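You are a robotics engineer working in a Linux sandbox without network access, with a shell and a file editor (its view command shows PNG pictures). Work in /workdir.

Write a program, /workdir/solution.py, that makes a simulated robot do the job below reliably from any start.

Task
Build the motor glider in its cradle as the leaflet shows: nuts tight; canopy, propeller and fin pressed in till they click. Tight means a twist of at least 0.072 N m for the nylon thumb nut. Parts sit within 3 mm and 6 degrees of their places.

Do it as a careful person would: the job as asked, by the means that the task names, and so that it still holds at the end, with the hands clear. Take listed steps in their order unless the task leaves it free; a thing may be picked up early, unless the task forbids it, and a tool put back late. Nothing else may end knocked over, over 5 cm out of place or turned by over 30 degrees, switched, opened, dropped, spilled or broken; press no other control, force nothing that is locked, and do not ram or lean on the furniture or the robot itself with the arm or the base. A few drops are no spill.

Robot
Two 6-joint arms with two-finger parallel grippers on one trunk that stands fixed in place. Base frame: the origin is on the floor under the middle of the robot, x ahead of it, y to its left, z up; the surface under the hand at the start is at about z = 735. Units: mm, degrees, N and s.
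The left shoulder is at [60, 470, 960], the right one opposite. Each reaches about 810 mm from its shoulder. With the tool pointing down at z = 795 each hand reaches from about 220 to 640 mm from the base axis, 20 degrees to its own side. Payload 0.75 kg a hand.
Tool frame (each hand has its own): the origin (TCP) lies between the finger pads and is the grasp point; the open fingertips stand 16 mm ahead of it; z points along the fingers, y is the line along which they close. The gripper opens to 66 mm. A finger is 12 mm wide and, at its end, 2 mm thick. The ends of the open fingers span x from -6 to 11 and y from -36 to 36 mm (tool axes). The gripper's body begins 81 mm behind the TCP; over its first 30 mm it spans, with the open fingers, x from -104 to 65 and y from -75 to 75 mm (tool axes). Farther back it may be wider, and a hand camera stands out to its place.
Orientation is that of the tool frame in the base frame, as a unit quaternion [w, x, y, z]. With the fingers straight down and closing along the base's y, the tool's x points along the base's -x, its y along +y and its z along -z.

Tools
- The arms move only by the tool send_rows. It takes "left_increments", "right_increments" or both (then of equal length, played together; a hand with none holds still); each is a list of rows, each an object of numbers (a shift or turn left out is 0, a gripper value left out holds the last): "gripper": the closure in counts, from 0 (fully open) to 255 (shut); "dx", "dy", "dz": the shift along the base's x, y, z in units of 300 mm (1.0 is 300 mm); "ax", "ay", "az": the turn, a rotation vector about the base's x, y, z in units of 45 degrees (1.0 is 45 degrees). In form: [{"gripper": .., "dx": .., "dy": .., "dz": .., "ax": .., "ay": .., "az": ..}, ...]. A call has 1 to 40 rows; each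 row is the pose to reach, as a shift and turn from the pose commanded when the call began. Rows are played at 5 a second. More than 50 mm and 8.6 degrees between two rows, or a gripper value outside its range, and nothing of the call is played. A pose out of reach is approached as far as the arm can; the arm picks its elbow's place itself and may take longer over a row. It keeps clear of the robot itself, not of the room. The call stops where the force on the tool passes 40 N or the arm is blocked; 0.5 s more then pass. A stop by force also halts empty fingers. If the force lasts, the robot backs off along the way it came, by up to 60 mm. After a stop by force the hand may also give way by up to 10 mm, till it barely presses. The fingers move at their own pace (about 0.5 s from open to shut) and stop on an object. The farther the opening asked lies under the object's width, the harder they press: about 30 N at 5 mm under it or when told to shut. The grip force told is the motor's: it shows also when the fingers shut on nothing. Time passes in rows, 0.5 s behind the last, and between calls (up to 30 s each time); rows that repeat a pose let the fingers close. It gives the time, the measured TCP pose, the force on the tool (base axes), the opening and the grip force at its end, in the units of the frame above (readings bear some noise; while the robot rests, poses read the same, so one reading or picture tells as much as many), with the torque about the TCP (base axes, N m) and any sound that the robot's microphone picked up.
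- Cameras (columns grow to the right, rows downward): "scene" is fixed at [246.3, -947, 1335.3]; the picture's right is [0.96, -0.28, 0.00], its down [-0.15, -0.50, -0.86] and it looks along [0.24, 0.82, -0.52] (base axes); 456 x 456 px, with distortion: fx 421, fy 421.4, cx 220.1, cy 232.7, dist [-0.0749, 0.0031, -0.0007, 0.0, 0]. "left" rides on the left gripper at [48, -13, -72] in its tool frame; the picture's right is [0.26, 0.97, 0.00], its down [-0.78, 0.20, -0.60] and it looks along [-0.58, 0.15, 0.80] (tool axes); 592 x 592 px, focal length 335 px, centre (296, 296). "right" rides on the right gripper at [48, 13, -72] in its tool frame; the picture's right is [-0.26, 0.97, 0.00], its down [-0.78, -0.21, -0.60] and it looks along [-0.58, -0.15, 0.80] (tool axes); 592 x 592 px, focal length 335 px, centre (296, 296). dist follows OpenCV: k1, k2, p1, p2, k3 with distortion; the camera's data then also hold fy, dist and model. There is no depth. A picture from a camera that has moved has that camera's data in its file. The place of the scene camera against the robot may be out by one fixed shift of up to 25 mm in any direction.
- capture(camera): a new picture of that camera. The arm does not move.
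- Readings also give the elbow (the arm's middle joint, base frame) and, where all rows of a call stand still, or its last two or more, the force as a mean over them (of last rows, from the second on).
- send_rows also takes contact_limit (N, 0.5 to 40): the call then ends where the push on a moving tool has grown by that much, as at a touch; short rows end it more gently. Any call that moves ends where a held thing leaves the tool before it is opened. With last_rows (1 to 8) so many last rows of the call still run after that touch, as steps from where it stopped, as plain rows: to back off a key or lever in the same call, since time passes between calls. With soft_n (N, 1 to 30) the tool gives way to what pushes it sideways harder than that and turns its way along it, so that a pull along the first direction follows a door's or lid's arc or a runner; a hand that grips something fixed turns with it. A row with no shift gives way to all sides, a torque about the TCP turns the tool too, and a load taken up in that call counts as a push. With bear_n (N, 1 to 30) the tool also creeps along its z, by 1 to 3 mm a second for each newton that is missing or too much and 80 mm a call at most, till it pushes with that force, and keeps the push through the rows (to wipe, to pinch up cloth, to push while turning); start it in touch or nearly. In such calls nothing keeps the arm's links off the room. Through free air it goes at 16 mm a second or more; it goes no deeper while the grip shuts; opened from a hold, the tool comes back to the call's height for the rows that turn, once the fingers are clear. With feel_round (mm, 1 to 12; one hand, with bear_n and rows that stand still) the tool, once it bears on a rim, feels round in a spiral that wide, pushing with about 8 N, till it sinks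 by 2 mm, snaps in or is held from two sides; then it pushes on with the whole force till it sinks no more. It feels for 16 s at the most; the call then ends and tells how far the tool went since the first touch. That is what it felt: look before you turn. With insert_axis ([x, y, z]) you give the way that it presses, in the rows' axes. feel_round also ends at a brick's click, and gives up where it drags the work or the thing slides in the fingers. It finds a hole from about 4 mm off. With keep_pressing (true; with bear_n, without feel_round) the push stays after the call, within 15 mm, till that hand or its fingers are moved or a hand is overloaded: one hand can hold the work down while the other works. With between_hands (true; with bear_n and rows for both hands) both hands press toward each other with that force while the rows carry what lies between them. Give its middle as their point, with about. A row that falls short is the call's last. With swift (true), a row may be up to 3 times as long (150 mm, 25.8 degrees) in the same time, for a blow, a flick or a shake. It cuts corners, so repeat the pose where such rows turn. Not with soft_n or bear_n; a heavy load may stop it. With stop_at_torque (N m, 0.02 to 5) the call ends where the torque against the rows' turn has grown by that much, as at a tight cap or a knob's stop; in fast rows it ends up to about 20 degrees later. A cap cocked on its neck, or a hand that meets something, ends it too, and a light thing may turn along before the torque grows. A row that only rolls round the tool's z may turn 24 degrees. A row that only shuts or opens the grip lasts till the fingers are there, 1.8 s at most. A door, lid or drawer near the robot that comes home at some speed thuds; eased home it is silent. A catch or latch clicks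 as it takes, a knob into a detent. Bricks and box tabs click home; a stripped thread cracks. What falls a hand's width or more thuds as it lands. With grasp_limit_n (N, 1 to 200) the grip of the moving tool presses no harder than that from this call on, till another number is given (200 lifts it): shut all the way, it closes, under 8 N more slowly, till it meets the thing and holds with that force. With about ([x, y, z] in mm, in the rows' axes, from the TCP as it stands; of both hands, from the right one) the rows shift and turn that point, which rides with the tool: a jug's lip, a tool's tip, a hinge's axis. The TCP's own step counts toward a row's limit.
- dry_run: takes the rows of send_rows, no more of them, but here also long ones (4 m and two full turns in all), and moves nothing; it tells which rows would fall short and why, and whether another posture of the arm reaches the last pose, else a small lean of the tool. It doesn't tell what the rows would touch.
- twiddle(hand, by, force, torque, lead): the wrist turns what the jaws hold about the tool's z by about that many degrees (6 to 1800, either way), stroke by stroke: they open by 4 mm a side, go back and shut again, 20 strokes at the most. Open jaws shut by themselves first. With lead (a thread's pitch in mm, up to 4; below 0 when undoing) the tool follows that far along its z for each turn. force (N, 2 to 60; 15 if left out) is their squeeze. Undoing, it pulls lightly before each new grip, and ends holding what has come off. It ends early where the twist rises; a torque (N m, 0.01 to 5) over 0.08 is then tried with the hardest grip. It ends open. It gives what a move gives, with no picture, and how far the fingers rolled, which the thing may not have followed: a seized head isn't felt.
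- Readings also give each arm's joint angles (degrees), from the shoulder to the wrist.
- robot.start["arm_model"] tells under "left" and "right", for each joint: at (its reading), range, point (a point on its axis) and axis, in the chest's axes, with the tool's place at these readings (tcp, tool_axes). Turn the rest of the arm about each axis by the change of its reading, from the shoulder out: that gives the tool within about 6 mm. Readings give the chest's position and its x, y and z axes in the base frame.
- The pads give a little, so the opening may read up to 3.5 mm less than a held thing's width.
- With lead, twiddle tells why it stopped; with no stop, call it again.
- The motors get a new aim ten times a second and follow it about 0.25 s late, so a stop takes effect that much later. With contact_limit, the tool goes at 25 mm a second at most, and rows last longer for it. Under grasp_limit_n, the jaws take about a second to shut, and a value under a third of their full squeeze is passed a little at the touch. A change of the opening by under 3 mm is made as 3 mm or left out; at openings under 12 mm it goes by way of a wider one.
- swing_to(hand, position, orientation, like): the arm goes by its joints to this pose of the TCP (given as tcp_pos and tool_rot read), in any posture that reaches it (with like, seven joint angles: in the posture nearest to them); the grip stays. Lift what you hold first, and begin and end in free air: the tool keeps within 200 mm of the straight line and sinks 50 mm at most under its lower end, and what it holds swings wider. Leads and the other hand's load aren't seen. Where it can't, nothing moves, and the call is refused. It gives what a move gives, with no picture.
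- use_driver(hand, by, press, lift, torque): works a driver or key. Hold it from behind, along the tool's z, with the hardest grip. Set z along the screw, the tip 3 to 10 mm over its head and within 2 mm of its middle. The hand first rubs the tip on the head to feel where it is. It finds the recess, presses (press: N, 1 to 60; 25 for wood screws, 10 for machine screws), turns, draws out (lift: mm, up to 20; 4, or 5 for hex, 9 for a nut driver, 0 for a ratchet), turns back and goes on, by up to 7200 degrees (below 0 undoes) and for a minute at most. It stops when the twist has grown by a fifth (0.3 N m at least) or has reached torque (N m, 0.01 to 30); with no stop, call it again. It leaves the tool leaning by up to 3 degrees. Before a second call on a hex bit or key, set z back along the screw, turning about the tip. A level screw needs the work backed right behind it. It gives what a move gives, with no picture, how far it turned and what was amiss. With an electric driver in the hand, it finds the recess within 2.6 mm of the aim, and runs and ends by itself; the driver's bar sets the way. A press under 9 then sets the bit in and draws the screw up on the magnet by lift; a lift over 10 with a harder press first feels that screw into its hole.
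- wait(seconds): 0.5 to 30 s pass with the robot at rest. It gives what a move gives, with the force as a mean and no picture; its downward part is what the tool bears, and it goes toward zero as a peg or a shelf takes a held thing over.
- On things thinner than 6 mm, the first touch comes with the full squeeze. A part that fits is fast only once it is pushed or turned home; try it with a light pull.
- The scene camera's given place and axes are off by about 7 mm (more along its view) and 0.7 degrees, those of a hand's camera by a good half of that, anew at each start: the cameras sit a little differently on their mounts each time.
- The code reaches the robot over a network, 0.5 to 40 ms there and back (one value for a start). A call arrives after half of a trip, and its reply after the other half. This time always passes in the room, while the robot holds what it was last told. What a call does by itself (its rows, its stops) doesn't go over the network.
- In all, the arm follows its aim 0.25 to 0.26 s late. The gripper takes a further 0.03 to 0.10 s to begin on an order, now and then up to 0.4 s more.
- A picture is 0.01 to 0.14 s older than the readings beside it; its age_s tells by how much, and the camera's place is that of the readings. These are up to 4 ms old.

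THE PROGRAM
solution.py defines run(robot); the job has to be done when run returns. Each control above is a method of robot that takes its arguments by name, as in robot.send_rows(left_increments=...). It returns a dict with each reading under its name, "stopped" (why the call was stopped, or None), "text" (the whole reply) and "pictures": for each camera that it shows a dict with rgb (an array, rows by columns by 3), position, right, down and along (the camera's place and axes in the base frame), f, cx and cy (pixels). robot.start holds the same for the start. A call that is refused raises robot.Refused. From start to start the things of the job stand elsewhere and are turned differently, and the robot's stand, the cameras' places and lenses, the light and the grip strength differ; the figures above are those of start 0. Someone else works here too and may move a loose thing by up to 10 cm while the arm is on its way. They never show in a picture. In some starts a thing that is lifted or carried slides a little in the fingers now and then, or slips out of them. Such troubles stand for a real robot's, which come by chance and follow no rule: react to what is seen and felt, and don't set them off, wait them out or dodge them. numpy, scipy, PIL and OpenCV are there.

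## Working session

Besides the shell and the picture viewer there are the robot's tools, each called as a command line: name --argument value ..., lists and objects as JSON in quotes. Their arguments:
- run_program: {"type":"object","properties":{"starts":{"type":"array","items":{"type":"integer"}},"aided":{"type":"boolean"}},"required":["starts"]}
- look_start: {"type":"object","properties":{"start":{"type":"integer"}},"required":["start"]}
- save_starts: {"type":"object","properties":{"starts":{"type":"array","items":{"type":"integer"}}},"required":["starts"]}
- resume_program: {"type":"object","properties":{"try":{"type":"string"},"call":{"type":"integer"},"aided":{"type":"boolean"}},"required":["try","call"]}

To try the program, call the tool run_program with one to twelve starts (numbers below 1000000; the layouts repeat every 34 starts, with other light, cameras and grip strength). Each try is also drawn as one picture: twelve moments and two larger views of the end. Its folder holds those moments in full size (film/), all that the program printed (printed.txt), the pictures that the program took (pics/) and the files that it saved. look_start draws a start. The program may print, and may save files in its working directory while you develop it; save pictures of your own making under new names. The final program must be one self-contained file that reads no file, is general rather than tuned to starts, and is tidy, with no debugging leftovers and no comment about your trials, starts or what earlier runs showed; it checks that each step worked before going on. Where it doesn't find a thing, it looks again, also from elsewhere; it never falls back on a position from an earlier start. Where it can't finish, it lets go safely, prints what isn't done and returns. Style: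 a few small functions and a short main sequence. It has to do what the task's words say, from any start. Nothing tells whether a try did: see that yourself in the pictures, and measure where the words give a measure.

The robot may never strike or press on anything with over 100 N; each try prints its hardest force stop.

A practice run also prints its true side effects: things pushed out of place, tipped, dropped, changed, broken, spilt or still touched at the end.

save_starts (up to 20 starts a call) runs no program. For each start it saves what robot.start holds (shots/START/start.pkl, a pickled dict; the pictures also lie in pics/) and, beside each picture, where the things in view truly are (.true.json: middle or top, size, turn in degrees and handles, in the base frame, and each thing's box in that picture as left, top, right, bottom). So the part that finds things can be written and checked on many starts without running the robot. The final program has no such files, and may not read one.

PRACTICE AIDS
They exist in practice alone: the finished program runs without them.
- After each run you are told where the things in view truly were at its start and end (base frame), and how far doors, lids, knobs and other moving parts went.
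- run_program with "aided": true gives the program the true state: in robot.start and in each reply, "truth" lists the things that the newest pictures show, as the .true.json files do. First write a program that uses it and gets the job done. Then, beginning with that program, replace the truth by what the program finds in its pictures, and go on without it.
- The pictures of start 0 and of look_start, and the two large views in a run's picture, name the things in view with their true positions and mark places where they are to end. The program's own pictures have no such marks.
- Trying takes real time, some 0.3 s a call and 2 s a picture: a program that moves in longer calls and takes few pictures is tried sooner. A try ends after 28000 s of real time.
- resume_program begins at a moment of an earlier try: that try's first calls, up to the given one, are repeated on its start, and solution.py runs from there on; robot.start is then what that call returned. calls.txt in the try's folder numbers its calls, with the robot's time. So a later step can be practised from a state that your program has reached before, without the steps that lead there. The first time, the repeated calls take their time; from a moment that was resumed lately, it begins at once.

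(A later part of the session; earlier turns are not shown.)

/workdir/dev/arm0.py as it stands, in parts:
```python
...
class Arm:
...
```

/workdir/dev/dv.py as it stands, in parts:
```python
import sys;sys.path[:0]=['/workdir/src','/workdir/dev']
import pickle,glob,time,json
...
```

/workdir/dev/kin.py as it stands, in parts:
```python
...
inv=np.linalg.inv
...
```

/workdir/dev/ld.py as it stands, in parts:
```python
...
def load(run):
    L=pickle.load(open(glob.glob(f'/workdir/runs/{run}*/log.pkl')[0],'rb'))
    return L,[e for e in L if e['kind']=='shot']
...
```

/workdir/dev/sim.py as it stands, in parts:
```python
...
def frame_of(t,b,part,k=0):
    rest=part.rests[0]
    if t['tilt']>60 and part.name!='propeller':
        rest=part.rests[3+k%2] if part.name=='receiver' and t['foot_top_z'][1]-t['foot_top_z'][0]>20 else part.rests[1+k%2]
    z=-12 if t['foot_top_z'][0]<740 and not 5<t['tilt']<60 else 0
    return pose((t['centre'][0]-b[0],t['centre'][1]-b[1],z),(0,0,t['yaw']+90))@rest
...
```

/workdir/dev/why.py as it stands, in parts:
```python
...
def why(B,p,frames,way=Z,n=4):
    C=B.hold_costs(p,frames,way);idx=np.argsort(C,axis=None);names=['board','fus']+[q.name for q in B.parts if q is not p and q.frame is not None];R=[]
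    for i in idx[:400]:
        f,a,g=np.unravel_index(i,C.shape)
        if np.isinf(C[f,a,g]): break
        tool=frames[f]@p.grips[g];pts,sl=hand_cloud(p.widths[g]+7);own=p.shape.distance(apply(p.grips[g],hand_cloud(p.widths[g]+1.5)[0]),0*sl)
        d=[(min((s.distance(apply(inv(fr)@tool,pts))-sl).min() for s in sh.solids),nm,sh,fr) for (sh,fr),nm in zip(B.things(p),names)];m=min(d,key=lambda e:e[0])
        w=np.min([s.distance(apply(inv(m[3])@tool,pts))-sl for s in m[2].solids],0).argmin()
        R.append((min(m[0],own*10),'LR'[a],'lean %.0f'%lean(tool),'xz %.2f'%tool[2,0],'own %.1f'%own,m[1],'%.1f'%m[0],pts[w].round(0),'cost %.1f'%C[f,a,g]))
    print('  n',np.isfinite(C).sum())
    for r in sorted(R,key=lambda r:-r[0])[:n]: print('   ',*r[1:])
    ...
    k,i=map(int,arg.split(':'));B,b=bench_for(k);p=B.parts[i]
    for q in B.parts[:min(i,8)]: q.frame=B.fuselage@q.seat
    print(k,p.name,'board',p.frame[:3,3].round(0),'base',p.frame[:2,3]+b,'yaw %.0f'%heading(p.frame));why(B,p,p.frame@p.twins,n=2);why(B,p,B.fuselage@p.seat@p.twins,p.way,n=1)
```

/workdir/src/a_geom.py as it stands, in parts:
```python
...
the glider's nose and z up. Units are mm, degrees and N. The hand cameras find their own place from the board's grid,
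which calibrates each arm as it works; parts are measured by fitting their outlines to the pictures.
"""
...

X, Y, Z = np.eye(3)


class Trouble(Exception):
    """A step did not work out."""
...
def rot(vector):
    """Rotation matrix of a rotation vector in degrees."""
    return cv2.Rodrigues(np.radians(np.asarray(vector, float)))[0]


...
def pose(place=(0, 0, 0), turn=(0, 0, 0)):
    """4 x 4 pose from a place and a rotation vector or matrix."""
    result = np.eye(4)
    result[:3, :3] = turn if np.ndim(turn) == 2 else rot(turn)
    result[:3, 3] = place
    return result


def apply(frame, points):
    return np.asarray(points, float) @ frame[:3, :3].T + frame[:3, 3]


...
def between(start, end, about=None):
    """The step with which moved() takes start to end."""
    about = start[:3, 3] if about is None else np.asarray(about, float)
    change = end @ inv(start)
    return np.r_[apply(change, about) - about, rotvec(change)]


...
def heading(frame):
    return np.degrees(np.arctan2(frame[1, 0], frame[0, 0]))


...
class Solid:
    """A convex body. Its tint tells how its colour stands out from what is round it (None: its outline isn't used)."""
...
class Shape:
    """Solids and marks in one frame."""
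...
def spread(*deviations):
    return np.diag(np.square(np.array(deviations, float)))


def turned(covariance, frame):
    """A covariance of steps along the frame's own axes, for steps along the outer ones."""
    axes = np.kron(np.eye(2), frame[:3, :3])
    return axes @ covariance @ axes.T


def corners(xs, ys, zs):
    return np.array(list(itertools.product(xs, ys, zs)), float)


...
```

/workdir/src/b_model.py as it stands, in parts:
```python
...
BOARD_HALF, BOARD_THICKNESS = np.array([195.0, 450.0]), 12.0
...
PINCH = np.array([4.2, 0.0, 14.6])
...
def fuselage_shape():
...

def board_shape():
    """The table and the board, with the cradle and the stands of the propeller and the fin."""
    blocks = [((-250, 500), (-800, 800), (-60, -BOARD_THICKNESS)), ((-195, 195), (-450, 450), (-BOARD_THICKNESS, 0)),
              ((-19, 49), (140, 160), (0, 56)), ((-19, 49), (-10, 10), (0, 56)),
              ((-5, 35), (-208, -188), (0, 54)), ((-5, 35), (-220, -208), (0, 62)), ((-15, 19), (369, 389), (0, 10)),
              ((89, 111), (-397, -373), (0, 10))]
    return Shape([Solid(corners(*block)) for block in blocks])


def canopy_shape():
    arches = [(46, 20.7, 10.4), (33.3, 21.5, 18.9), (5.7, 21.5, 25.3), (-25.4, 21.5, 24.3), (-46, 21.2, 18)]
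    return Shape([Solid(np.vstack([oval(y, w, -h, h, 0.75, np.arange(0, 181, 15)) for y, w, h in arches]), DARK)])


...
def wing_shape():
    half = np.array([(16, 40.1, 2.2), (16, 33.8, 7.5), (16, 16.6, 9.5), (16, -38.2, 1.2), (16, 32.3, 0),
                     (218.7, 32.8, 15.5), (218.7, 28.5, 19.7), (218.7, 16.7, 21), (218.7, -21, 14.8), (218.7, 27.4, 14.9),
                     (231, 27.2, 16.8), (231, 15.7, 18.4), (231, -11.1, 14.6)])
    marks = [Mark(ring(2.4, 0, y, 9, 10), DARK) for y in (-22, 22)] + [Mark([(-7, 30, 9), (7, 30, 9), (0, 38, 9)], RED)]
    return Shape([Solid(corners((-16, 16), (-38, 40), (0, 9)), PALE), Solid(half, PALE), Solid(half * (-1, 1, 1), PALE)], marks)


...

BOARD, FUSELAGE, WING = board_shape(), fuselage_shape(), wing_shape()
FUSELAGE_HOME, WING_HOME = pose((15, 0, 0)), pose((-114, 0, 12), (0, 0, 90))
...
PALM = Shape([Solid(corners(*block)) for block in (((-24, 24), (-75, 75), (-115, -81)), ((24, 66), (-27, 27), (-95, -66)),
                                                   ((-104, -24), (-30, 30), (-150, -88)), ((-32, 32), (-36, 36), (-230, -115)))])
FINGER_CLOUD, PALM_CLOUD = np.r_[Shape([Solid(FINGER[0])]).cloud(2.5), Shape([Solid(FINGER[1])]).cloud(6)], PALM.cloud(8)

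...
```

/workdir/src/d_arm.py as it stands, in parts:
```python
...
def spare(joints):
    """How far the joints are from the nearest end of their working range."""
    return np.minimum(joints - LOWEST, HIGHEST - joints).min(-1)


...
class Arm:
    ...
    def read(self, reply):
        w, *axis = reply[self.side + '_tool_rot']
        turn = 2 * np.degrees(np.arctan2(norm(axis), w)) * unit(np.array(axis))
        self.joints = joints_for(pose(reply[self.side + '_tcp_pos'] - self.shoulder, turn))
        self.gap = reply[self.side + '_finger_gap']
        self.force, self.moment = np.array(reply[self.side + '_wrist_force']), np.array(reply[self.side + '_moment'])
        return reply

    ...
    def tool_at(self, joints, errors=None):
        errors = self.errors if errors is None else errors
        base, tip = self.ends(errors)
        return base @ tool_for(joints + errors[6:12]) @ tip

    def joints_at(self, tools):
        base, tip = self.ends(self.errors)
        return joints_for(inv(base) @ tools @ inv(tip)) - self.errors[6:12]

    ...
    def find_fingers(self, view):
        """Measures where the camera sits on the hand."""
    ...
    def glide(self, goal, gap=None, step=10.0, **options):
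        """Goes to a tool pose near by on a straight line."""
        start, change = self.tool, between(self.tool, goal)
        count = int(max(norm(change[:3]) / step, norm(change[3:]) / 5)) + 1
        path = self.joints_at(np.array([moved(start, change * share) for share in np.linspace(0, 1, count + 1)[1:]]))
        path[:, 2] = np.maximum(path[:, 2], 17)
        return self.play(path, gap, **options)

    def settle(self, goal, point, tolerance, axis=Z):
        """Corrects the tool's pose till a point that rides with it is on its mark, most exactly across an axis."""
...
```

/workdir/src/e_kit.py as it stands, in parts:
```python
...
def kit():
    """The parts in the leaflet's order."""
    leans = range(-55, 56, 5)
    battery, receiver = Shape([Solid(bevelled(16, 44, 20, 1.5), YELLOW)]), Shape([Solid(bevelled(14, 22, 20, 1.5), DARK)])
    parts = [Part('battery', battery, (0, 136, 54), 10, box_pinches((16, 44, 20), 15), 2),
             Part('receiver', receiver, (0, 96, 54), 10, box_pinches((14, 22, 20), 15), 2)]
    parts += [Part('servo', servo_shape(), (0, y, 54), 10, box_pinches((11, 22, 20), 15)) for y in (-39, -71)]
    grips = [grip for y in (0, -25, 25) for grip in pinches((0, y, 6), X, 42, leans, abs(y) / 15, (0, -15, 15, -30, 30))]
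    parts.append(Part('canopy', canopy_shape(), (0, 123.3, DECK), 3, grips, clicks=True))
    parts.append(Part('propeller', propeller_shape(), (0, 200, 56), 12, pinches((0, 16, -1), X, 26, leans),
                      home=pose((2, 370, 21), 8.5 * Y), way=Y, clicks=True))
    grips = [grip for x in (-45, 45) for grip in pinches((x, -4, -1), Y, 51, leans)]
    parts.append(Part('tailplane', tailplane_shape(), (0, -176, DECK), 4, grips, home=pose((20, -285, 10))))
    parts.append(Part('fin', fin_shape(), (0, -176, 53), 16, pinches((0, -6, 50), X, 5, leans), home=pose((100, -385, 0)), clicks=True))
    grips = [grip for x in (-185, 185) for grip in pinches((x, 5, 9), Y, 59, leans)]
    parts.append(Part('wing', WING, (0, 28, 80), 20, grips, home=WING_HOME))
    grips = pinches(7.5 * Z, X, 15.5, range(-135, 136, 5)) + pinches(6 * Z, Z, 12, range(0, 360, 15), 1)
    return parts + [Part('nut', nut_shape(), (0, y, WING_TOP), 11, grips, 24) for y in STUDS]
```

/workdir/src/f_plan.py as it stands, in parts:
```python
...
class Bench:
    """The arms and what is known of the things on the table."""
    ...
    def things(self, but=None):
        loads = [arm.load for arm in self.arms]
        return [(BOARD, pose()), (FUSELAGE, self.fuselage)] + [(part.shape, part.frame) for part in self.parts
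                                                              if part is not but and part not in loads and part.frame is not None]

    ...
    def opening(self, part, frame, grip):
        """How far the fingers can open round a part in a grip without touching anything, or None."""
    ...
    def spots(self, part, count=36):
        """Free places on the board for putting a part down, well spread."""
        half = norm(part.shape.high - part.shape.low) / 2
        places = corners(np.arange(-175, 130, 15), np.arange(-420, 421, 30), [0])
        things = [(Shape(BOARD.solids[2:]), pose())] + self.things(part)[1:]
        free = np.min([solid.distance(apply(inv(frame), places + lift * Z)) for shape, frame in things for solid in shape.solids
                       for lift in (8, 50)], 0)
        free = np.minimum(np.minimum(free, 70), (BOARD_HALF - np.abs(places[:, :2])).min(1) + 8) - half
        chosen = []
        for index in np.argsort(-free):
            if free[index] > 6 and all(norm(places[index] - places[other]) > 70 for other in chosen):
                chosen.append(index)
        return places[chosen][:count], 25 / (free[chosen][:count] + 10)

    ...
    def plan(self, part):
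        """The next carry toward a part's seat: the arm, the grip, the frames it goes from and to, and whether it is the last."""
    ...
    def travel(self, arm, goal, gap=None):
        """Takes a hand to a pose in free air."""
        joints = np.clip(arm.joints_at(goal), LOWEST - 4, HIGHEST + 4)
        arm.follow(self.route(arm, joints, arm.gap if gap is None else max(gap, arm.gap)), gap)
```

View /workdir/pics/m.png

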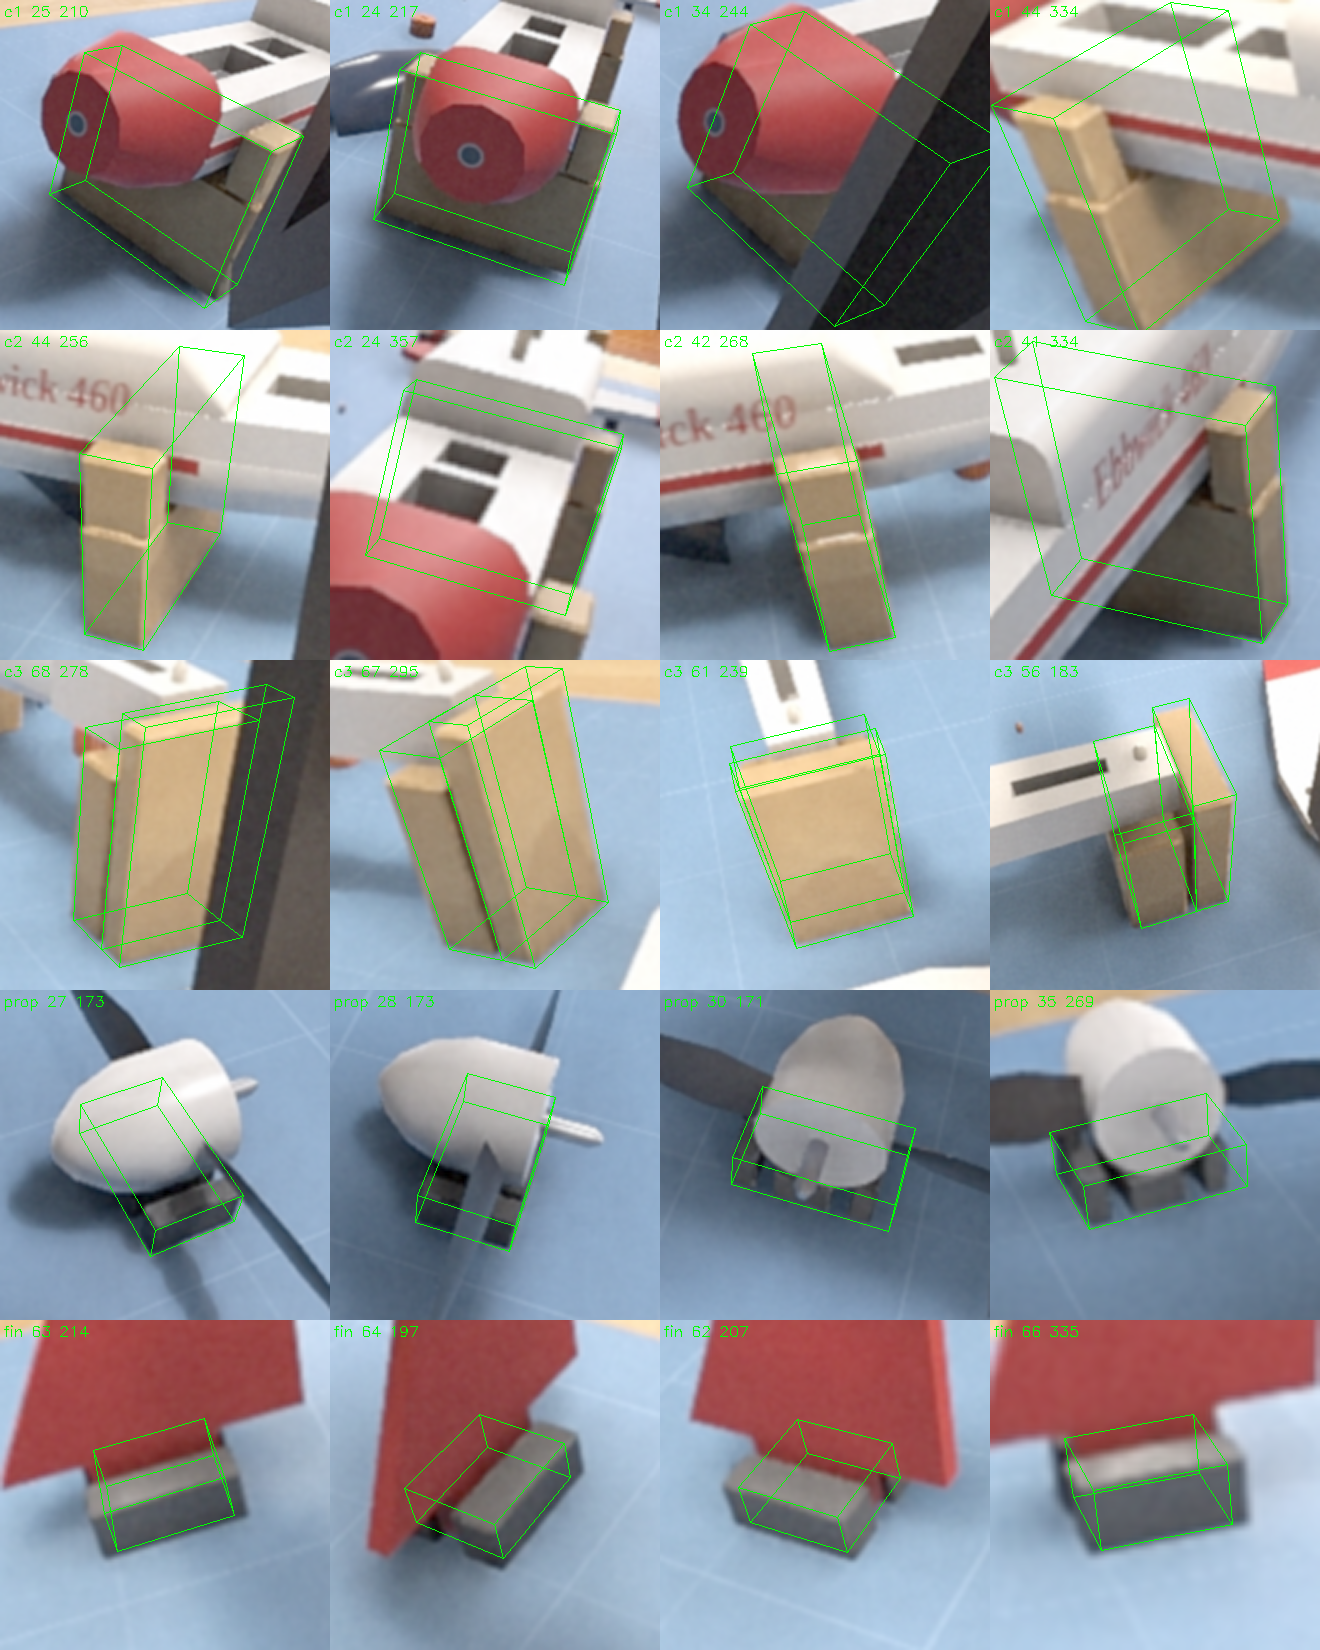

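```bash
cd /workdir/src; python3 - <<'E'
s=open('b_model.py').read()
a=s.index('def board_shape');b=s.index('def canopy_shape')
s=s[:a]+'''def blocks(*ranges):
    return Shape([Solid(corners(*block)) for block in ranges])


'''+s[b:]
s=s.replace("BOARD, FUSELAGE, WING = board_shape(), fuselage_shape(), wing_shape()",'''GROUND = blocks(((-250, 500), (-800, 800), (-60, -BOARD_THICKNESS)), ((-195, 195), (-450, 450), (-BOARD_THICKNESS, 0)))
STANDS = blocks(((-19, 49), (140, 160), (0, 56)), ((-19, 49), (-10, 10), (0, 56)), ((-5, 35), (-208, -188), (0, 46)),
                ((-5, 35), (-219, -208), (0, 59)), ((-15, 19), (369, 389), (0, 10)), ((89, 111), (-400, -370), (0, 10)))
FUSELAGE, WING = fuselage_shape(), wing_shape()''')
a=s.index('PALM = ');b=s.index('FINGER_CLOUD, PALM')
s=s[:a]+'''PALM = Shape(blocks(((-24, 24), (-75, 75), (-115, -81)), ((24, 50), (-24, 24), (-100, -86)), ((-106, -24), (-26, 26), (-150, -100)),
                    ((-32, 32), (-36, 36), (-230, -115))).solids
             + [Solid([(x, y, z) for x, z in ((56, -72), (67, -83), (57, -95), (45, -84)) for y in (-26, 26)])])
'''+s[b:]
open('b_model.py','w').write(s)
s=open('f_plan.py').read()
s=s.replace("return [(BOARD, pose()), (FUSELAGE, self.fuselage)] + [(part.shape, part.frame) for part in self.parts\n                                                              if part is not but and part not in loads and part.frame is not None]",
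"lying = [(part.shape, part.frame) for part in self.parts if part is not but and part not in loads and part.frame is not None]\n        return [(GROUND, pose()), (STANDS, pose()), (FUSELAGE, self.fuselage)] + lying")
s=s.replace("        things = [(Shape(BOARD.solids[2:]), pose())] + self.things(part)[1:]\n","        things = self.things(part)[1:]\n")
open('f_plan.py','w').write(s)
s=open('a_geom.py').read()
s=s.replace("X, Y, Z = np.eye(3)\n","X, Y, Z = np.eye(3)\nHOOKS = []  #DEV\ndef note(*a): [h(*a) for h in HOOKS]  #DEV\n")
open('a_geom.py','w').write(s)
E
sed -i "s/names=\['board','fus'\]/names=['ground','stands','fus']/" ../dev/why.py
cat > h_job.py <<'E'
from f_plan import *  #DEV


# ---------------------------------------------------------------- handling the parts

def screens(bench, arm, but=None):
    """What may hide a part, or the fuselage, from an arm's camera."""
    held = [] if arm.load in (None, but) else [(arm.load.shape, arm.tool @ arm.hold)]
    return bench.things(but)[1:] + [arm.hand] + held


def measure(bench, arm, view, part, reaches=(12, 6, 3, 2)):
    """Refines where a resting part is; tells whether it is there."""
    middle = apply(part.frame, part.shape.middle)
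    frame, _, agree, expected = view.fit(part.shape, part.frame, spread(4, 4, 0.2, 0.3, 0.3, 8), screens(bench, arm, part), reaches, middle)
    note('measure', part.name, agree, expected, between(part.frame, frame, middle))  #DEV
    if agree > max(12, 0.55 * expected):
        part.frame = frame
        return True
    return False


def measure_load(bench, arm, view, doubt):
    """Refines how a part sits in the fingers; tells whether it is there."""
    tool, part = arm.tool, arm.load
    frame, _, agree, expected = view.fit(part.shape, tool @ arm.hold, turned(doubt, tool), screens(bench, arm, part), (10, 5, 3, 2), apply(tool, PINCH))
    note('load', part.name, agree, expected, between(arm.hold, inv(tool) @ frame, PINCH))  #DEV
    if agree > max(12, 0.5 * expected):
        arm.hold = inv(tool) @ frame
        return True
    return False


def measure_fuselage(bench, arm, view, point):
    others = [thing for thing in screens(bench, arm) if thing[0] is not FUSELAGE]
    guess = pose(bench.fuselage[:3, 3] * (1, 1, 0), heading(bench.fuselage) * Z)
    frame, _, agree, expected = view.fit(FUSELAGE, guess, spread(1.5, 1.5, 0.3, 0.1, 0.1, 0.3), others, (8, 4, 2), point)
    note('fuselage', agree, expected, between(FUSELAGE_HOME, frame, point))  #DEV
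    if agree > max(25, 0.5 * expected):
        bench.fuselage = frame
        return True
    return False


def park(bench, arm):
    side = 1 if arm.side == 'left' else -1
    bench.travel(arm, arm.tool_at(np.array([-12 * side, -8, 95, 0, 85, 0])), 66)


def pick(bench, arm, part, grip, frame):
    """Takes a part off the table."""
    part.frame, width = frame, part.widths[grip]
    gap = bench.opening(part, frame, grip)
    bench.travel(arm, pose(15 * Z) @ frame @ part.grips[grip] @ pose(-45 * Z), gap)
    if not measure(bench, arm, arm.look(), part):
        raise Trouble(f'the {part.name} is not where it was')
    goal = part.frame @ part.grips[grip]
    near = goal @ pose(-22 * Z)
    arm.glide(near)
    arm.settle(near, apply(near, PINCH), 1.0, goal[:3, 2])
    measure(bench, arm, arm.look(), part)
    goal = part.frame @ part.grips[grip]
    arm.glide(goal, step=6)
    arm.settle(goal, apply(goal, PINCH), 0.8)
    note('at grip', between(goal, arm.tool, apply(goal, PINCH)), arm.force)  #DEV
    arm.grip(0)
    note('gripped', arm.gap, width, between(goal, arm.tool, apply(goal, PINCH)), arm.force)  #DEV
    if not width - 4.5 < arm.gap < width + 3:
        raise Trouble(f'the {part.name} was missed')
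    measure(bench, arm, arm.look(), part)
    arm.load, arm.hold = part, inv(arm.tool) @ part.frame
    arm.glide(pose((part.depth + 15) * Z) @ arm.tool)


def seat(bench, arm, part, frame):
    """Brings a held part to its seat and pushes it home."""
    place = inv(bench.fuselage) @ frame
    mouth = lambda height: bench.fuselage @ pose(part.way * (part.depth + height)) @ place
    goal = lambda height: mouth(height) @ inv(arm.hold)
    bench.travel(arm, pose(15 * Z) @ goal(20) @ pose(-10 * Z))
    for height, tolerance in ((12, 1.5), (2.5, 0.3)):
        view = arm.look()
        measure_load(bench, arm, view, spread(1.5, 0.3, 1.5, 0.5, 4, 0.5))
        measure_fuselage(bench, arm, view, mouth(0)[:3, 3])
        arm.glide(goal(height))
        arm.settle(goal(height), mouth(height)[:3, 3], tolerance, part.way)
        note('over', height, between(mouth(height), arm.tool @ arm.hold), arm.force)  #DEV
    view = arm.look()
    measure_load(bench, arm, view, spread(1.5, 0.3, 1.5, 0.5, 4, 0.5))
    measure_fuselage(bench, arm, view, mouth(0)[:3, 3])
    return mouth, goal
E
cd ../dev; cat > harness.py <<'E'
import sys,os,pickle,time,re
sys.path[:0]=['/workdir/src','/workdir/dev']
import numpy as np
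np.set_printoptions(precision=2,suppress=True,linewidth=200)
import a_geom,d_arm,f_plan
from a_geom import *
S=dict(n=0,t=0,truth={},views=0,bench=None,tag='')
def fmt(a): return '%.2f'%a if isinstance(a,(float,np.floating)) else re.sub(r'\s+',' ',str(a))
def say(*a):
    with open('log.txt','a') as f: f.write('%d %.0fs v%d '%(S['n'],S['t'],S['views']-1)+' '.join(map(fmt,a))+'\n')
a_geom.HOOKS[:]=[say]
class Logged:
    def __init__(s,r): s.r=r;s.start=r.start;s.Refused=r.Refused;s.keep(r.start)
    def keep(s,r):
        for t in r.get('truth') or []: S['truth'][t['name']]=[u for u in r['truth'] if u['name']==t['name']]
    def __getattr__(s,name):
        def call(**k):
            r=getattr(s.r,name)(**k);S['n']+=1;S['t']=r.get('time',S['t']);s.keep(r)
            extra={a:b for a,b in r.items() if not a.startswith(('left','right','chest','time','text','stopped','pictures','truth','stops so'))}
            if r.get('stopped') or extra: say('!!',r.get('stopped') or '',extra)
            if name!='capture':
                with open('calls.pkl','ab') as f: pickle.dump((S['n'],name,k,{a:b for a,b in r.items() if a not in('pictures','truth')}),f)
            return r
        return call
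if not hasattr(d_arm.Arm,'look0'):
    d_arm.Arm.look0=d_arm.Arm.look;d_arm.Arm.send0=d_arm.Arm.send
def look(self,picture=None):
    picture=picture or self.robot.capture(camera=self.side)['pictures'][self.side]
    n=len(self.sightings);e=self.errors;v=self.look0(picture);B=S['bench']
    if len(self.sightings)>n: say('look',self.side[0],'new',between(self.tool_at(self.joints,e)@self.mount,self.sightings[-1][1]),'res',between(v.camera,self.sightings[-1][1]))
    else: say('look',self.side[0],'no grid')
    dump(B,'v%03d.pkl'%S['views'],dict(pic=picture,camera=v.camera,side=self.side,truth=dict(S['truth'])));S['views']+=1
    return v
def send(self,aims,gap=None,**o):
    q=self.joints;r=self.send0(aims,gap,**o)
    with open('moves.pkl','ab') as f: pickle.dump((S['n'],self.side,q,np.array(aims),self.joints,o,r['stopped'],self.force,self.moment,self.load is not None),f)
    return r
d_arm.Arm.look=look;d_arm.Arm.send=send
def state(B):
    return dict(fuselage=B.fuselage,parts=[{k:v for k,v in p.__dict__.items() if k in('frame','done','sure','seat')} for p in B.parts],
      arms=[{k:(B.parts.index(v) if k=='load' and v is not None else v) for k,v in a.__dict__.items() if k!='robot'} for a in B.arms],extra={k:v for k,v in B.__dict__.items() if k not in('arms','parts','fuselage')})
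def dump(B,name,more={}):
    pickle.dump(dict(state=state(B),n=S['n'],**more),open(name,'wb'))
def restore(st,robot=None):
    B=f_plan.Bench.__new__(f_plan.Bench);B.parts=f_plan.kit();B.fuselage=st['fuselage'];B.arms=[];B.__dict__.update(st.get('extra',{}))
    for p,d in zip(B.parts,st['parts']): p.__dict__.update({k:v for k,v in d.items() if k!='seat' or p.name in('servo','nut')})
    for d in st['arms']:
        a=d_arm.Arm.__new__(d_arm.Arm);a.__dict__.update(d);a.robot=robot
        if a.load is not None: a.load=B.parts[a.load]
        B.arms.append(a)
    return B
def checkpoint(name): say('CHECKPOINT',name,S['n']);dump(S['bench'],'cp_%s.pkl'%name);print('cp',name,S['n'],end='; ')
def begin(robot,resume=None):
    R=Logged(robot)
    if resume:
        d=pickle.load(open(resume,'rb'));B=restore(d['state'],R);S['n']=d['n']
    else: B=f_plan.Bench(R)
    S['bench']=B;return R,B
def origin():
    for n,o in (('blue project board',(0,0)),('glider fuselage',(15,-4)),('glider wing',(-115,0)),('glider fin',(100,-388))):
        if n in S['truth']: return np.round((np.array(S['truth'][n][0]['centre'][:2])-o-(5,0))/10)*10+(5,0)
def from_truth(B,only=None):
    b=origin()
    for name in('battery','receiver','servo','canopy','nut'):
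        P=[p for p in B.parts if p.name==name and not p.done and (only is None or p is only)];T=[t for n,l in S['truth'].items() if name in n for t in l if t['centre'][2]<790]
        for p,t in zip(P,T): p.frame=pose((t['centre'][0]-b[0],t['centre'][1]-b[1],t['foot_top_z'][0]-747),(0,0,t['yaw']+90))
def truth(name):
    b=origin();return [(np.array(t['centre'])-np.r_[b,747],t['yaw']+90,t['tilt'],np.array(t['foot_top_z'])-747) for n,l in S['truth'].items() if name in n for t in l]
E
cat > x1.py <<'E'
from harness import *
from h_job import *
def view_pose(arm,target,dist=260,az=0,el=62):
    along=rot(az*Z)@rot(el*Y)@X;R=rot(az*Z)@rot((el-53)*Y)@np.diag([-1.,1,-1])
    return pose(np.array(target)-dist*along-R@arm.mount[:3,3],R)
def startup(B):
    for arm in B.arms:
        v=arm.look(arm.robot.start['pictures'][arm.side]);arm.find_fingers(v)
    for arm,s in zip(B.arms[::-1],(-1,1)):
        for (t,az,el),gap in zip((((-20,120*s,0),-45*s,60),((0,300*s,0),15*s,70),((20,330*s,0),-10*s,50)),(66,30,66)):
            g=view_pose(arm,t,300,az,el);say('spare',spare(arm.joints_at(g)));B.travel(arm,g,gap);v=arm.look();arm.find_fingers(v);say('mount',between(arm.given_mount,arm.mount))
def run(robot):
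    R,B=begin(robot);startup(B);checkpoint('seen')
    from_truth(B)
    for part in B.parts[:4]:
        if part.name=='servo':
            park(B,B.arms[0]) if part is B.parts[2] else 0
            arm=B.arms[1];B.travel(arm,view_pose(arm,(-50,-330,0),300,0,70),66);arm.look();from_truth(B,part)
        arm,grip,a,b,last=B.plan(part);say('plan',part.name,arm.side,grip,last)
        pick(B,arm,part,grip,a)
        mouth,goal=seat(B,arm,part,b);checkpoint('over%d'%B.parts.index(part))
        arm.settle(goal(2.5),mouth(2.5)[:3,3],.3)
        for h in (-1,-4,-7,-10,-12,-14):
            arm.glide(goal(h),step=2);say('push',h,between(mouth(h),arm.tool@arm.hold),arm.force)
            if arm.force[2]>10: break
        v=arm.look();measure_load(B,arm,v,spread(1.5,.3,1.5,.5,4,.5));measure_fuselage(B,arm,v,mouth(0)[:3,3]);say('seated',between(B.fuselage@inv(FUSELAGE_HOME)@b,arm.tool@arm.hold))
        part.frame=arm.tool@arm.hold;arm.grip(part.widths[grip]+7);arm.load=None;part.done=True
        arm.glide(pose(20*Z)@arm.tool@pose(-25*Z));v=arm.look();measure(B,arm,v,part);say('truth',truth(part.name))
E
cat > ../solution.py <<'E'
import sys;sys.path[:0]=['/workdir/src','/workdir/dev'];sys.dont_write_bytecode=True
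from x1 import run
E
python3 -c "import x1"
```

```text
(no output)
```

run_program --starts '[0]' --aided true

```text
start 0: the program crashed; ended at 145 s after 120 calls; force stops 0; side effects: gl servo0 is still touched; picture: runs/009_start0/film.png
truly, at the start (base frame, mm): slim battery middle [461.0, 189.0, 757.0], turned 68.0 degrees; glider receiver middle [589.0, 348.0, 757.0], turned 80.0 degrees; tail servo middle [394.0, -507.0, 760.0], turned 123.0 degrees; tail servo middle [346.0, -396.0, 760.0], turned 98.0 degrees; glider wing middle [340.0, -70.0, 769.0], turned 0.0 degrees; glider tailplane middle [475.0, -354.0, 759.0], turned -90.0 degrees; glider canopy middle [532.0, -7.0, 759.0], turned -123.0 degrees; nylon thumb nut middle [519.0, -125.0, 753.0], turned 34.0 degrees; nylon thumb nut middle [557.0, -115.0, 753.0], turned -164.0 degrees; glider fin middle [555.0, -458.0, 789.0], turned -90.0 degrees; glider propeller middle [457.0, 311.0, 768.0], turned -180.0 degrees; glider fuselage middle [470.0, -74.0, 815.0], turned -90.0 degrees; blue project board middle [455.0, -70.0, 771.0], turned -90.0 degrees
truly, at the end (base frame, mm): slim battery middle [470.0, 67.0, 811.0], turned 90.0 degrees; glider receiver middle [469.0, 29.0, 815.0], turned 90.0 degrees; tail servo middle [394.0, -508.0, 760.0], turned 124.0 degrees; tail servo middle [346.0, -396.0, 760.0], turned 98.0 degrees; glider wing middle [340.0, -70.0, 769.0], turned 0.0 degrees; glider tailplane middle [475.0, -355.0, 759.0], turned -90.0 degrees; glider canopy middle [532.0, -7.0, 759.0], turned -123.0 degrees; nylon thumb nut middle [519.0, -125.0, 753.0], turned 34.0 degrees; nylon thumb nut middle [557.0, -115.0, 753.0], turned -164.0 degrees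; glider fin middle [555.0, -458.0, 789.0], turned -90.0 degrees; glider propeller middle [457.0, 310.0, 768.0], turned -180.0 degrees; drone prop middle [596.0, 659.0, 953.0], turned -7.0 degrees; racing drone middle [408.0, 731.0, 963.0], turned -2.0 degrees; drone prop middle [710.0, 664.0, 953.0], turned 1.0 degrees; blue project board middle [455.0, -70.0, 771.0], turned -90.0 degrees
cp seen 12; cp over0 43; cp over1 88; Traceback (most recent call last):
  File "<frozen runpy>", line 203, in _run_module_as_main
  File "<frozen runpy>", line 88, in _run_code
  File "/workdir/dev/x1.py", line 20, in run
    pick(B,arm,part,grip,a)
    ~~~~^^^^^^^^^^^^^^^^^^^
  File "/workdir/src/h_job.py", line 69, in pick
    raise Trouble(f'the {part.name} was missed')
a_geom.Trouble: the servo was missed
```

```bash
cd /workdir/runs/009_start0; cut -c1-220 log.txt
```

```text
0 0s v-1 look l new [68.87 65.95 1.44 0.01 0.36 4.42] res [ 0.09 0.02 0.03 -0.01 0.02 0.01]
0 0s v0 look r new [72.37 59.15 6.31 0.76 3.6 0.26] res [ 0.55 -0.01 0.37 0.01 0.09 -0. ]
0 0s v1 spare 48.15
2 4s v1 !!  {'taken': ''}
2 4s v1 look r new [-1.12 -0.08 -0.72 0.23 0.21 0.03] res [-0.01 -0.02 -0.01 0.02 0.01 0. ]
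2 4s v2 mount [-2.79 -4.35 -1.6 0.41 -0.16 0.16]
2 4s v2 spare 38.39
4 6s v2 !!  {'taken': ''}
4 6s v2 look r new [-2.99 -0.91 0.29 0.23 -0.11 0.08] res [-0.33 -0.18 0.03 0.02 -0.03 0.04]
4 6s v3 mount [-2.82 -4.44 -1.72 0.33 -0.13 0.19]
4 6s v3 spare 28.22
6 8s v3 !!  {'taken': ''}
6 8s v3 look r new [ 0.69 -0.24 -0.1 0.03 0.03 -0. ] res [ 0.27 -0.13 -0. 0. 0.03 -0.01]
6 8s v4 mount [-2.78 -4.39 -1.61 0.36 -0.18 0.15]
6 8s v4 spare 38.24
8 11s v4 !!  {'taken': ''}
8 11s v4 look l new [-0.52 -1.22 -0.06 0.1 -0.05 0.01] res [-0.07 -0.14 0.03 0.01 -0.01 0.02]
8 11s v5 mount [-1.14 -1.56 -1.94 -0.15 -0.15 -0.72]
8 11s v5 spare 35.46
10 14s v5 !!  {'taken': ''}
10 14s v5 look l new [ 1.33 0.28 -0.03 0.14 -0.14 -0.01] res [-0.01 0.16 -0.07 -0.01 -0.07 -0.02]
10 14s v6 mount [-1.2 -1.56 -2.16 -0.11 -0.07 -0.77]
10 14s v6 spare 38.70
12 16s v6 !!  {'taken': ''}
12 16s v6 look l new [ 1.16 -0.42 -0.66 -0.02 -0.08 0.04] res [ 0.15 -0.18 -0.05 0.03 -0.05 -0. ]
12 16s v7 mount [-1.13 -1.51 -2.01 -0.11 -0.14 -0.72]
12 16s v7 CHECKPOINT seen 12
12 16s v7 plan battery left 24 True
14 19s v7 !!  {'taken': ''}
14 19s v7 look l new [-0.18 0.98 -0.28 -0. -0.09 0.01] res [-0.04 0.11 -0.09 -0. -0.03 0.02]
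14 19s v8 measure battery 70 75 [-0.1 0.38 -0.06 0.12 0.2 -0.75]
17 22s v8 !!  {'taken': ''}
17 22s v8 look l new [-0.04 -0.1 -0.24 -0.01 0.02 0.04] res [-0.01 -0.04 -0.12 -0.01 0.01 0.03]
17 22s v9 measure battery 68 91 [ 0.08 -0.29 0. -0.04 -0.05 0.35]
22 28s v9 at grip [ 0.56 0.44 -0.38 0.33 -0.4 -0.25] [-0.4 -0.7 -0.4]
23 29s v9 gripped 14.90 16.00 [ 1.24 0.88 -0.39 0.46 -0.58 0.17] [ 0.1 -0.2 1.3]
24 29s v9 !!  {'taken': ''}
24 29s v9 look l new [ 0.06 -0.01 0.28 -0.01 -0.01 0.01] res [ 0.04 -0.02 0.17 -0.01 -0.01 0. ]
24 29s v10 measure battery 66 69 [ 0.56 -0.34 -0.01 -0.07 -0.11 0.35]
27 34s v10 !!  {'taken': ''}
27 34s v10 look l new [-0.09 0.84 0.21 -0.09 0.06 -0.04] res [ 0.04 0.49 0.08 -0.08 0.05 -0.04]
27 34s v11 load battery 67 68 [-0.13 -0.02 0.11 -0.11 0.25 -0.04]
27 34s v11 fuselage 170 170 [-0.03 -0.07 0.1 -0.01 0. 0.02]
33 42s v11 over 12 [-0.68 0.34 0.47 0.15 0.14 -0.06] [ 0.9 -0.2 -1.7]
34 42s v11 !!  {'taken': ''}
34 42s v11 look l new [-0.17 0.18 -0.03 -0.07 -0.08 -0.02] res [-0.14 0.13 -0.02 -0.06 -0.06 -0.02]
34 42s v12 load battery 52 68 [ 0.04 -0.07 -0.13 0.11 0.13 0. ]
34 42s v12 fuselage 230 232 [-0.25 0.1 0.21 -0.02 0. 0.01]
42 51s v12 over 2.50 [-0.22 1.81 0.14 0.34 0.01 -0.04] [-2.3 2. 0.4]
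43 51s v12 !!  {'taken': ''}
43 51s v12 look l new [-0.31 -0.02 0.11 -0.03 -0.04 -0.04] res [-0.25 -0.02 0.09 -0.02 -0.04 -0.04]
43 51s v13 load battery 53 68 [ 0. -0. 0.01 -0.02 -0.01 -0.01]
43 51s v13 fuselage 245 246 [-0.02 0.16 0.09 -0.02 -0. 0.03]
43 51s v13 CHECKPOINT over0 43
46 55s v13 push -1 [ 0.35 0.12 0.98 0.09 -0.04 0.1 ] [-2.7 2.9 -0.2]
47 56s v13 push -4 [ 0.14 -0.06 -1.31 -0.16 0.05 0.18] [-0.5 0.7 -0.2]
48 57s v13 push -7 [ 1.11 0.04 0.79 -0.16 -0.12 -0.05] [ 1. -0.7 0.1]
49 59s v13 push -10 [-0.49 1.43 0.16 0.09 0.11 -0.06] [-2.7 2.4 -0.4]
50 60s v13 push -12 [ 0.7 -0.05 1.77 0.09 0.11 0.02] [-3.7 2.9 0.5]
51 61s v13 push -14 [ 1.33 -0.1 2.17 -0.16 -0.28 0.12] [0.9 0.4 7.4]
52 61s v13 !!  {'taken': ''}
52 61s v13 look l new [-0.15 0.04 0.22 -0.01 0.01 -0.01] res [-0.12 0.03 0.18 -0.01 0.01 -0.01]
52 61s v14 load battery 38 38 [ 0.09 0.03 0.14 0.05 0.72 -0.04]
52 61s v14 fuselage 100 236 [ 0.4 -0.35 -0.67 0.05 -0.01 0.41]
52 61s v14 seated [ 0.89 -1.83 -2.25 -1. -0.26 0.1 ]
55 64s v14 !!  {'taken': ''}
55 64s v14 look l new [ 0.23 -0.04 0.11 -0.12 -0.05 -0.04] res [ 0.19 -0.03 0.1 -0.1 -0.04 -0.04]
55 64s v15 measure battery 37 41 [-1.12 0.96 0.01 0.01 -0. 0.02]
55 64s v15 truth [(array([ 15., 135., 64.]), 180.0, 0, array([54., 74.]))]
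55 64s v15 plan receiver left 26 True
57 68s v15 !!  {'taken': ''}
57 68s v15 look l new [ 0.86 -0.67 -0.13 -0.07 -0. 0.07] res [ 0.17 -0.08 -0.01 -0.03 -0.04 0.05]
57 68s v16 measure receiver 28 40 [-0.18 0.25 -0.01 0.01 0.01 0.02]
61 72s v16 !!  {'taken': ''}
61 72s v16 look l new [ 0.04 -0.45 -0.17 0.04 0.01 0.05] res [-0.03 -0.3 -0.07 0.06 -0.01 0.04]
61 72s v17 measure receiver 49 57 [ 0.26 -0.14 -0.01 -0.02 0.03 0.13]
65 77s v17 at grip [-0.04 -0.29 -1.31 -0.14 0.02 -0.17] [-0.2 -0.7 0. ]
66 78s v17 gripped 12.90 14.00 [-0.45 -0.27 -1.22 -0.05 0.09 -0.18] [-1.5 0.3 0. ]
67 78s v17 !!  {'taken': ''}
67 78s v17 look l new [ 0.05 -0.18 0.06 0.09 -0.04 0.04] res [ 0.02 -0.14 0.04 0.08 -0.04 0.04]
67 78s v18 measure receiver 33 36 [-0.81 -0.21 -0.02 0.01 0.05 0.45]
70 83s v18 !!  {'taken': ''}
70 83s v18 look l new [ 0.31 0.13 0.59 -0.1 0.11 -0.06] res [ 0.26 0.13 0.52 -0.09 0.1 -0.06]
70 83s v19 load receiver 27 36 [ 0.02 -0.14 -0.08 0.12 -0.01 0.02]
70 83s v19 fuselage 82 85 [ 0.21 -0.44 -0.06 -0.01 -0. 0.02]
78 92s v19 over 12 [-0.91 0.23 -3.77 0.41 0.2 -0.12] [ 3.4 -1.9 0.7]
79 92s v19 !!  {'taken': ''}
79 92s v19 look l new [ 0.38 -0.25 0.06 -0.01 0.06 -0.02] res [ 0.31 -0.2 0.04 -0. 0.05 -0.02]
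79 92s v20 load receiver 27 38 [ 0.48 -0.17 -0.78 0.02 4.54 -0.03]
79 92s v20 fuselage 77 81 [ 0.01 -0.42 0.09 0.01 0. 0.02]
87 102s v20 over 2.50 [ 2.01 -1.76 -0.32 -0.27 -0.38 0.06] [-0.9 1. 0.1]
88 102s v20 !!  {'taken': ''}
88 102s v20 look l new [-0.05 0.05 0.05 0. 0.04 -0.03] res [-0.04 0.04 0.04 0. 0.04 -0.03]
88 102s v21 load receiver 28 36 [-0.44 0.13 0.44 -0.02 -4.54 0.05]
88 102s v21 fuselage 67 69 [ 0.15 -0.69 0.01 -0.01 0. 0.03]
88 102s v21 CHECKPOINT over1 88
96 111s v21 push -1 [ 0.58 -1.45 6.94 -0.26 -0.24 0.06] [-1. -0.1 0.2]
97 114s v21 push -4 [ 1.31 -1.53 3.85 -0.51 -0.48 -0.08] [-0.6 1.4 0.4]
98 115s v21 push -7 [ 0.64 -1.25 4.15 -0.51 -0.31 0.07] [ 0.5 -0.4 2.8]
99 117s v21 push -10 [ 0.81 -1.04 4.63 -0.26 -0.24 0.06] [-1.9 2.2 5.1]
100 119s v21 push -12 [ 1.45 -1.18 4.34 -0.51 -0.31 0.07] [-3.5 3.5 8.1]
101 120s v21 push -14 [ 1.69 -1.63 5.35 -0.59 -0.4 -0.08] [ 1.1 0.6 12.7]
102 120s v21 !!  {'taken': ''}
102 120s v21 look l new [-0.01 0.21 0. -0.07 0.08 -0.03] res [ 0.01 0.18 0. -0.06 0.08 -0.03]
102 120s v22 load receiver 18 18 [ 0.07 0.04 0.03 -0.03 0.71 0.06]
102 120s v22 fuselage 22 93 [-0.72 -2.92 -0.04 -0. 0. 0.03]
102 120s v22 seated [ 1.2 -3.51 1.1 -1.34 -0.23 -0.2 ]
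105 123s v22 !!  {'taken': ''}
105 123s v22 look l new [ 0.06 0.45 0.08 -0.06 0.05 -0.03] res [ 0.06 0.42 0.07 -0.06 0.05 -0.03]
105 123s v23 measure receiver 9 31 [-1.91 1.73 0. 0. -0. 6.32]
105 123s v23 truth [(array([14., 99., 68.]), 180.0, 34, array([53., 82.]))]
108 130s v23 !!  {'taken': ''}
108 130s v23 look r new [-0.04 -0.3 0.07 0.07 0.01 0.03] res [ 0.01 -0.24 0.05 0.05 0.01 0.03]
108 130s v24 plan servo right 22 True
110 134s v24 !!  {'taken': ''}
110 134s v24 look r new [-1.15 -0.41 -0.35 0.35 -0.01 0.05] res [-0.06 -0.13 -0.1 0.11 0.01 0.07]
110 134s v25 measure servo 33 55 [ 0.31 -0.31 0.01 0.02 0.01 0.08]
115 139s v25 !!  {'taken': ''}
115 139s v25 look r new [ 0.04 0.12 0.2 -0.03 -0. 0.07] res [ 0.04 0.03 0.07 -0. 0. 0.06]
115 139s v26 measure servo 42 67 [-0.14 0.09 -0.02 0.07 -0. -0.51]
119 144s v26 at grip [ 0.1 0.04 -0.34 -0.06 -0.01 -0.15] [-0.2 0.8 0.1]
120 145s v26 gripped 16.20 11.00 [ 0.38 -0.74 -0.56 -0.22 -0.05 -0.05] [ 0.1 0. -0.3]
```

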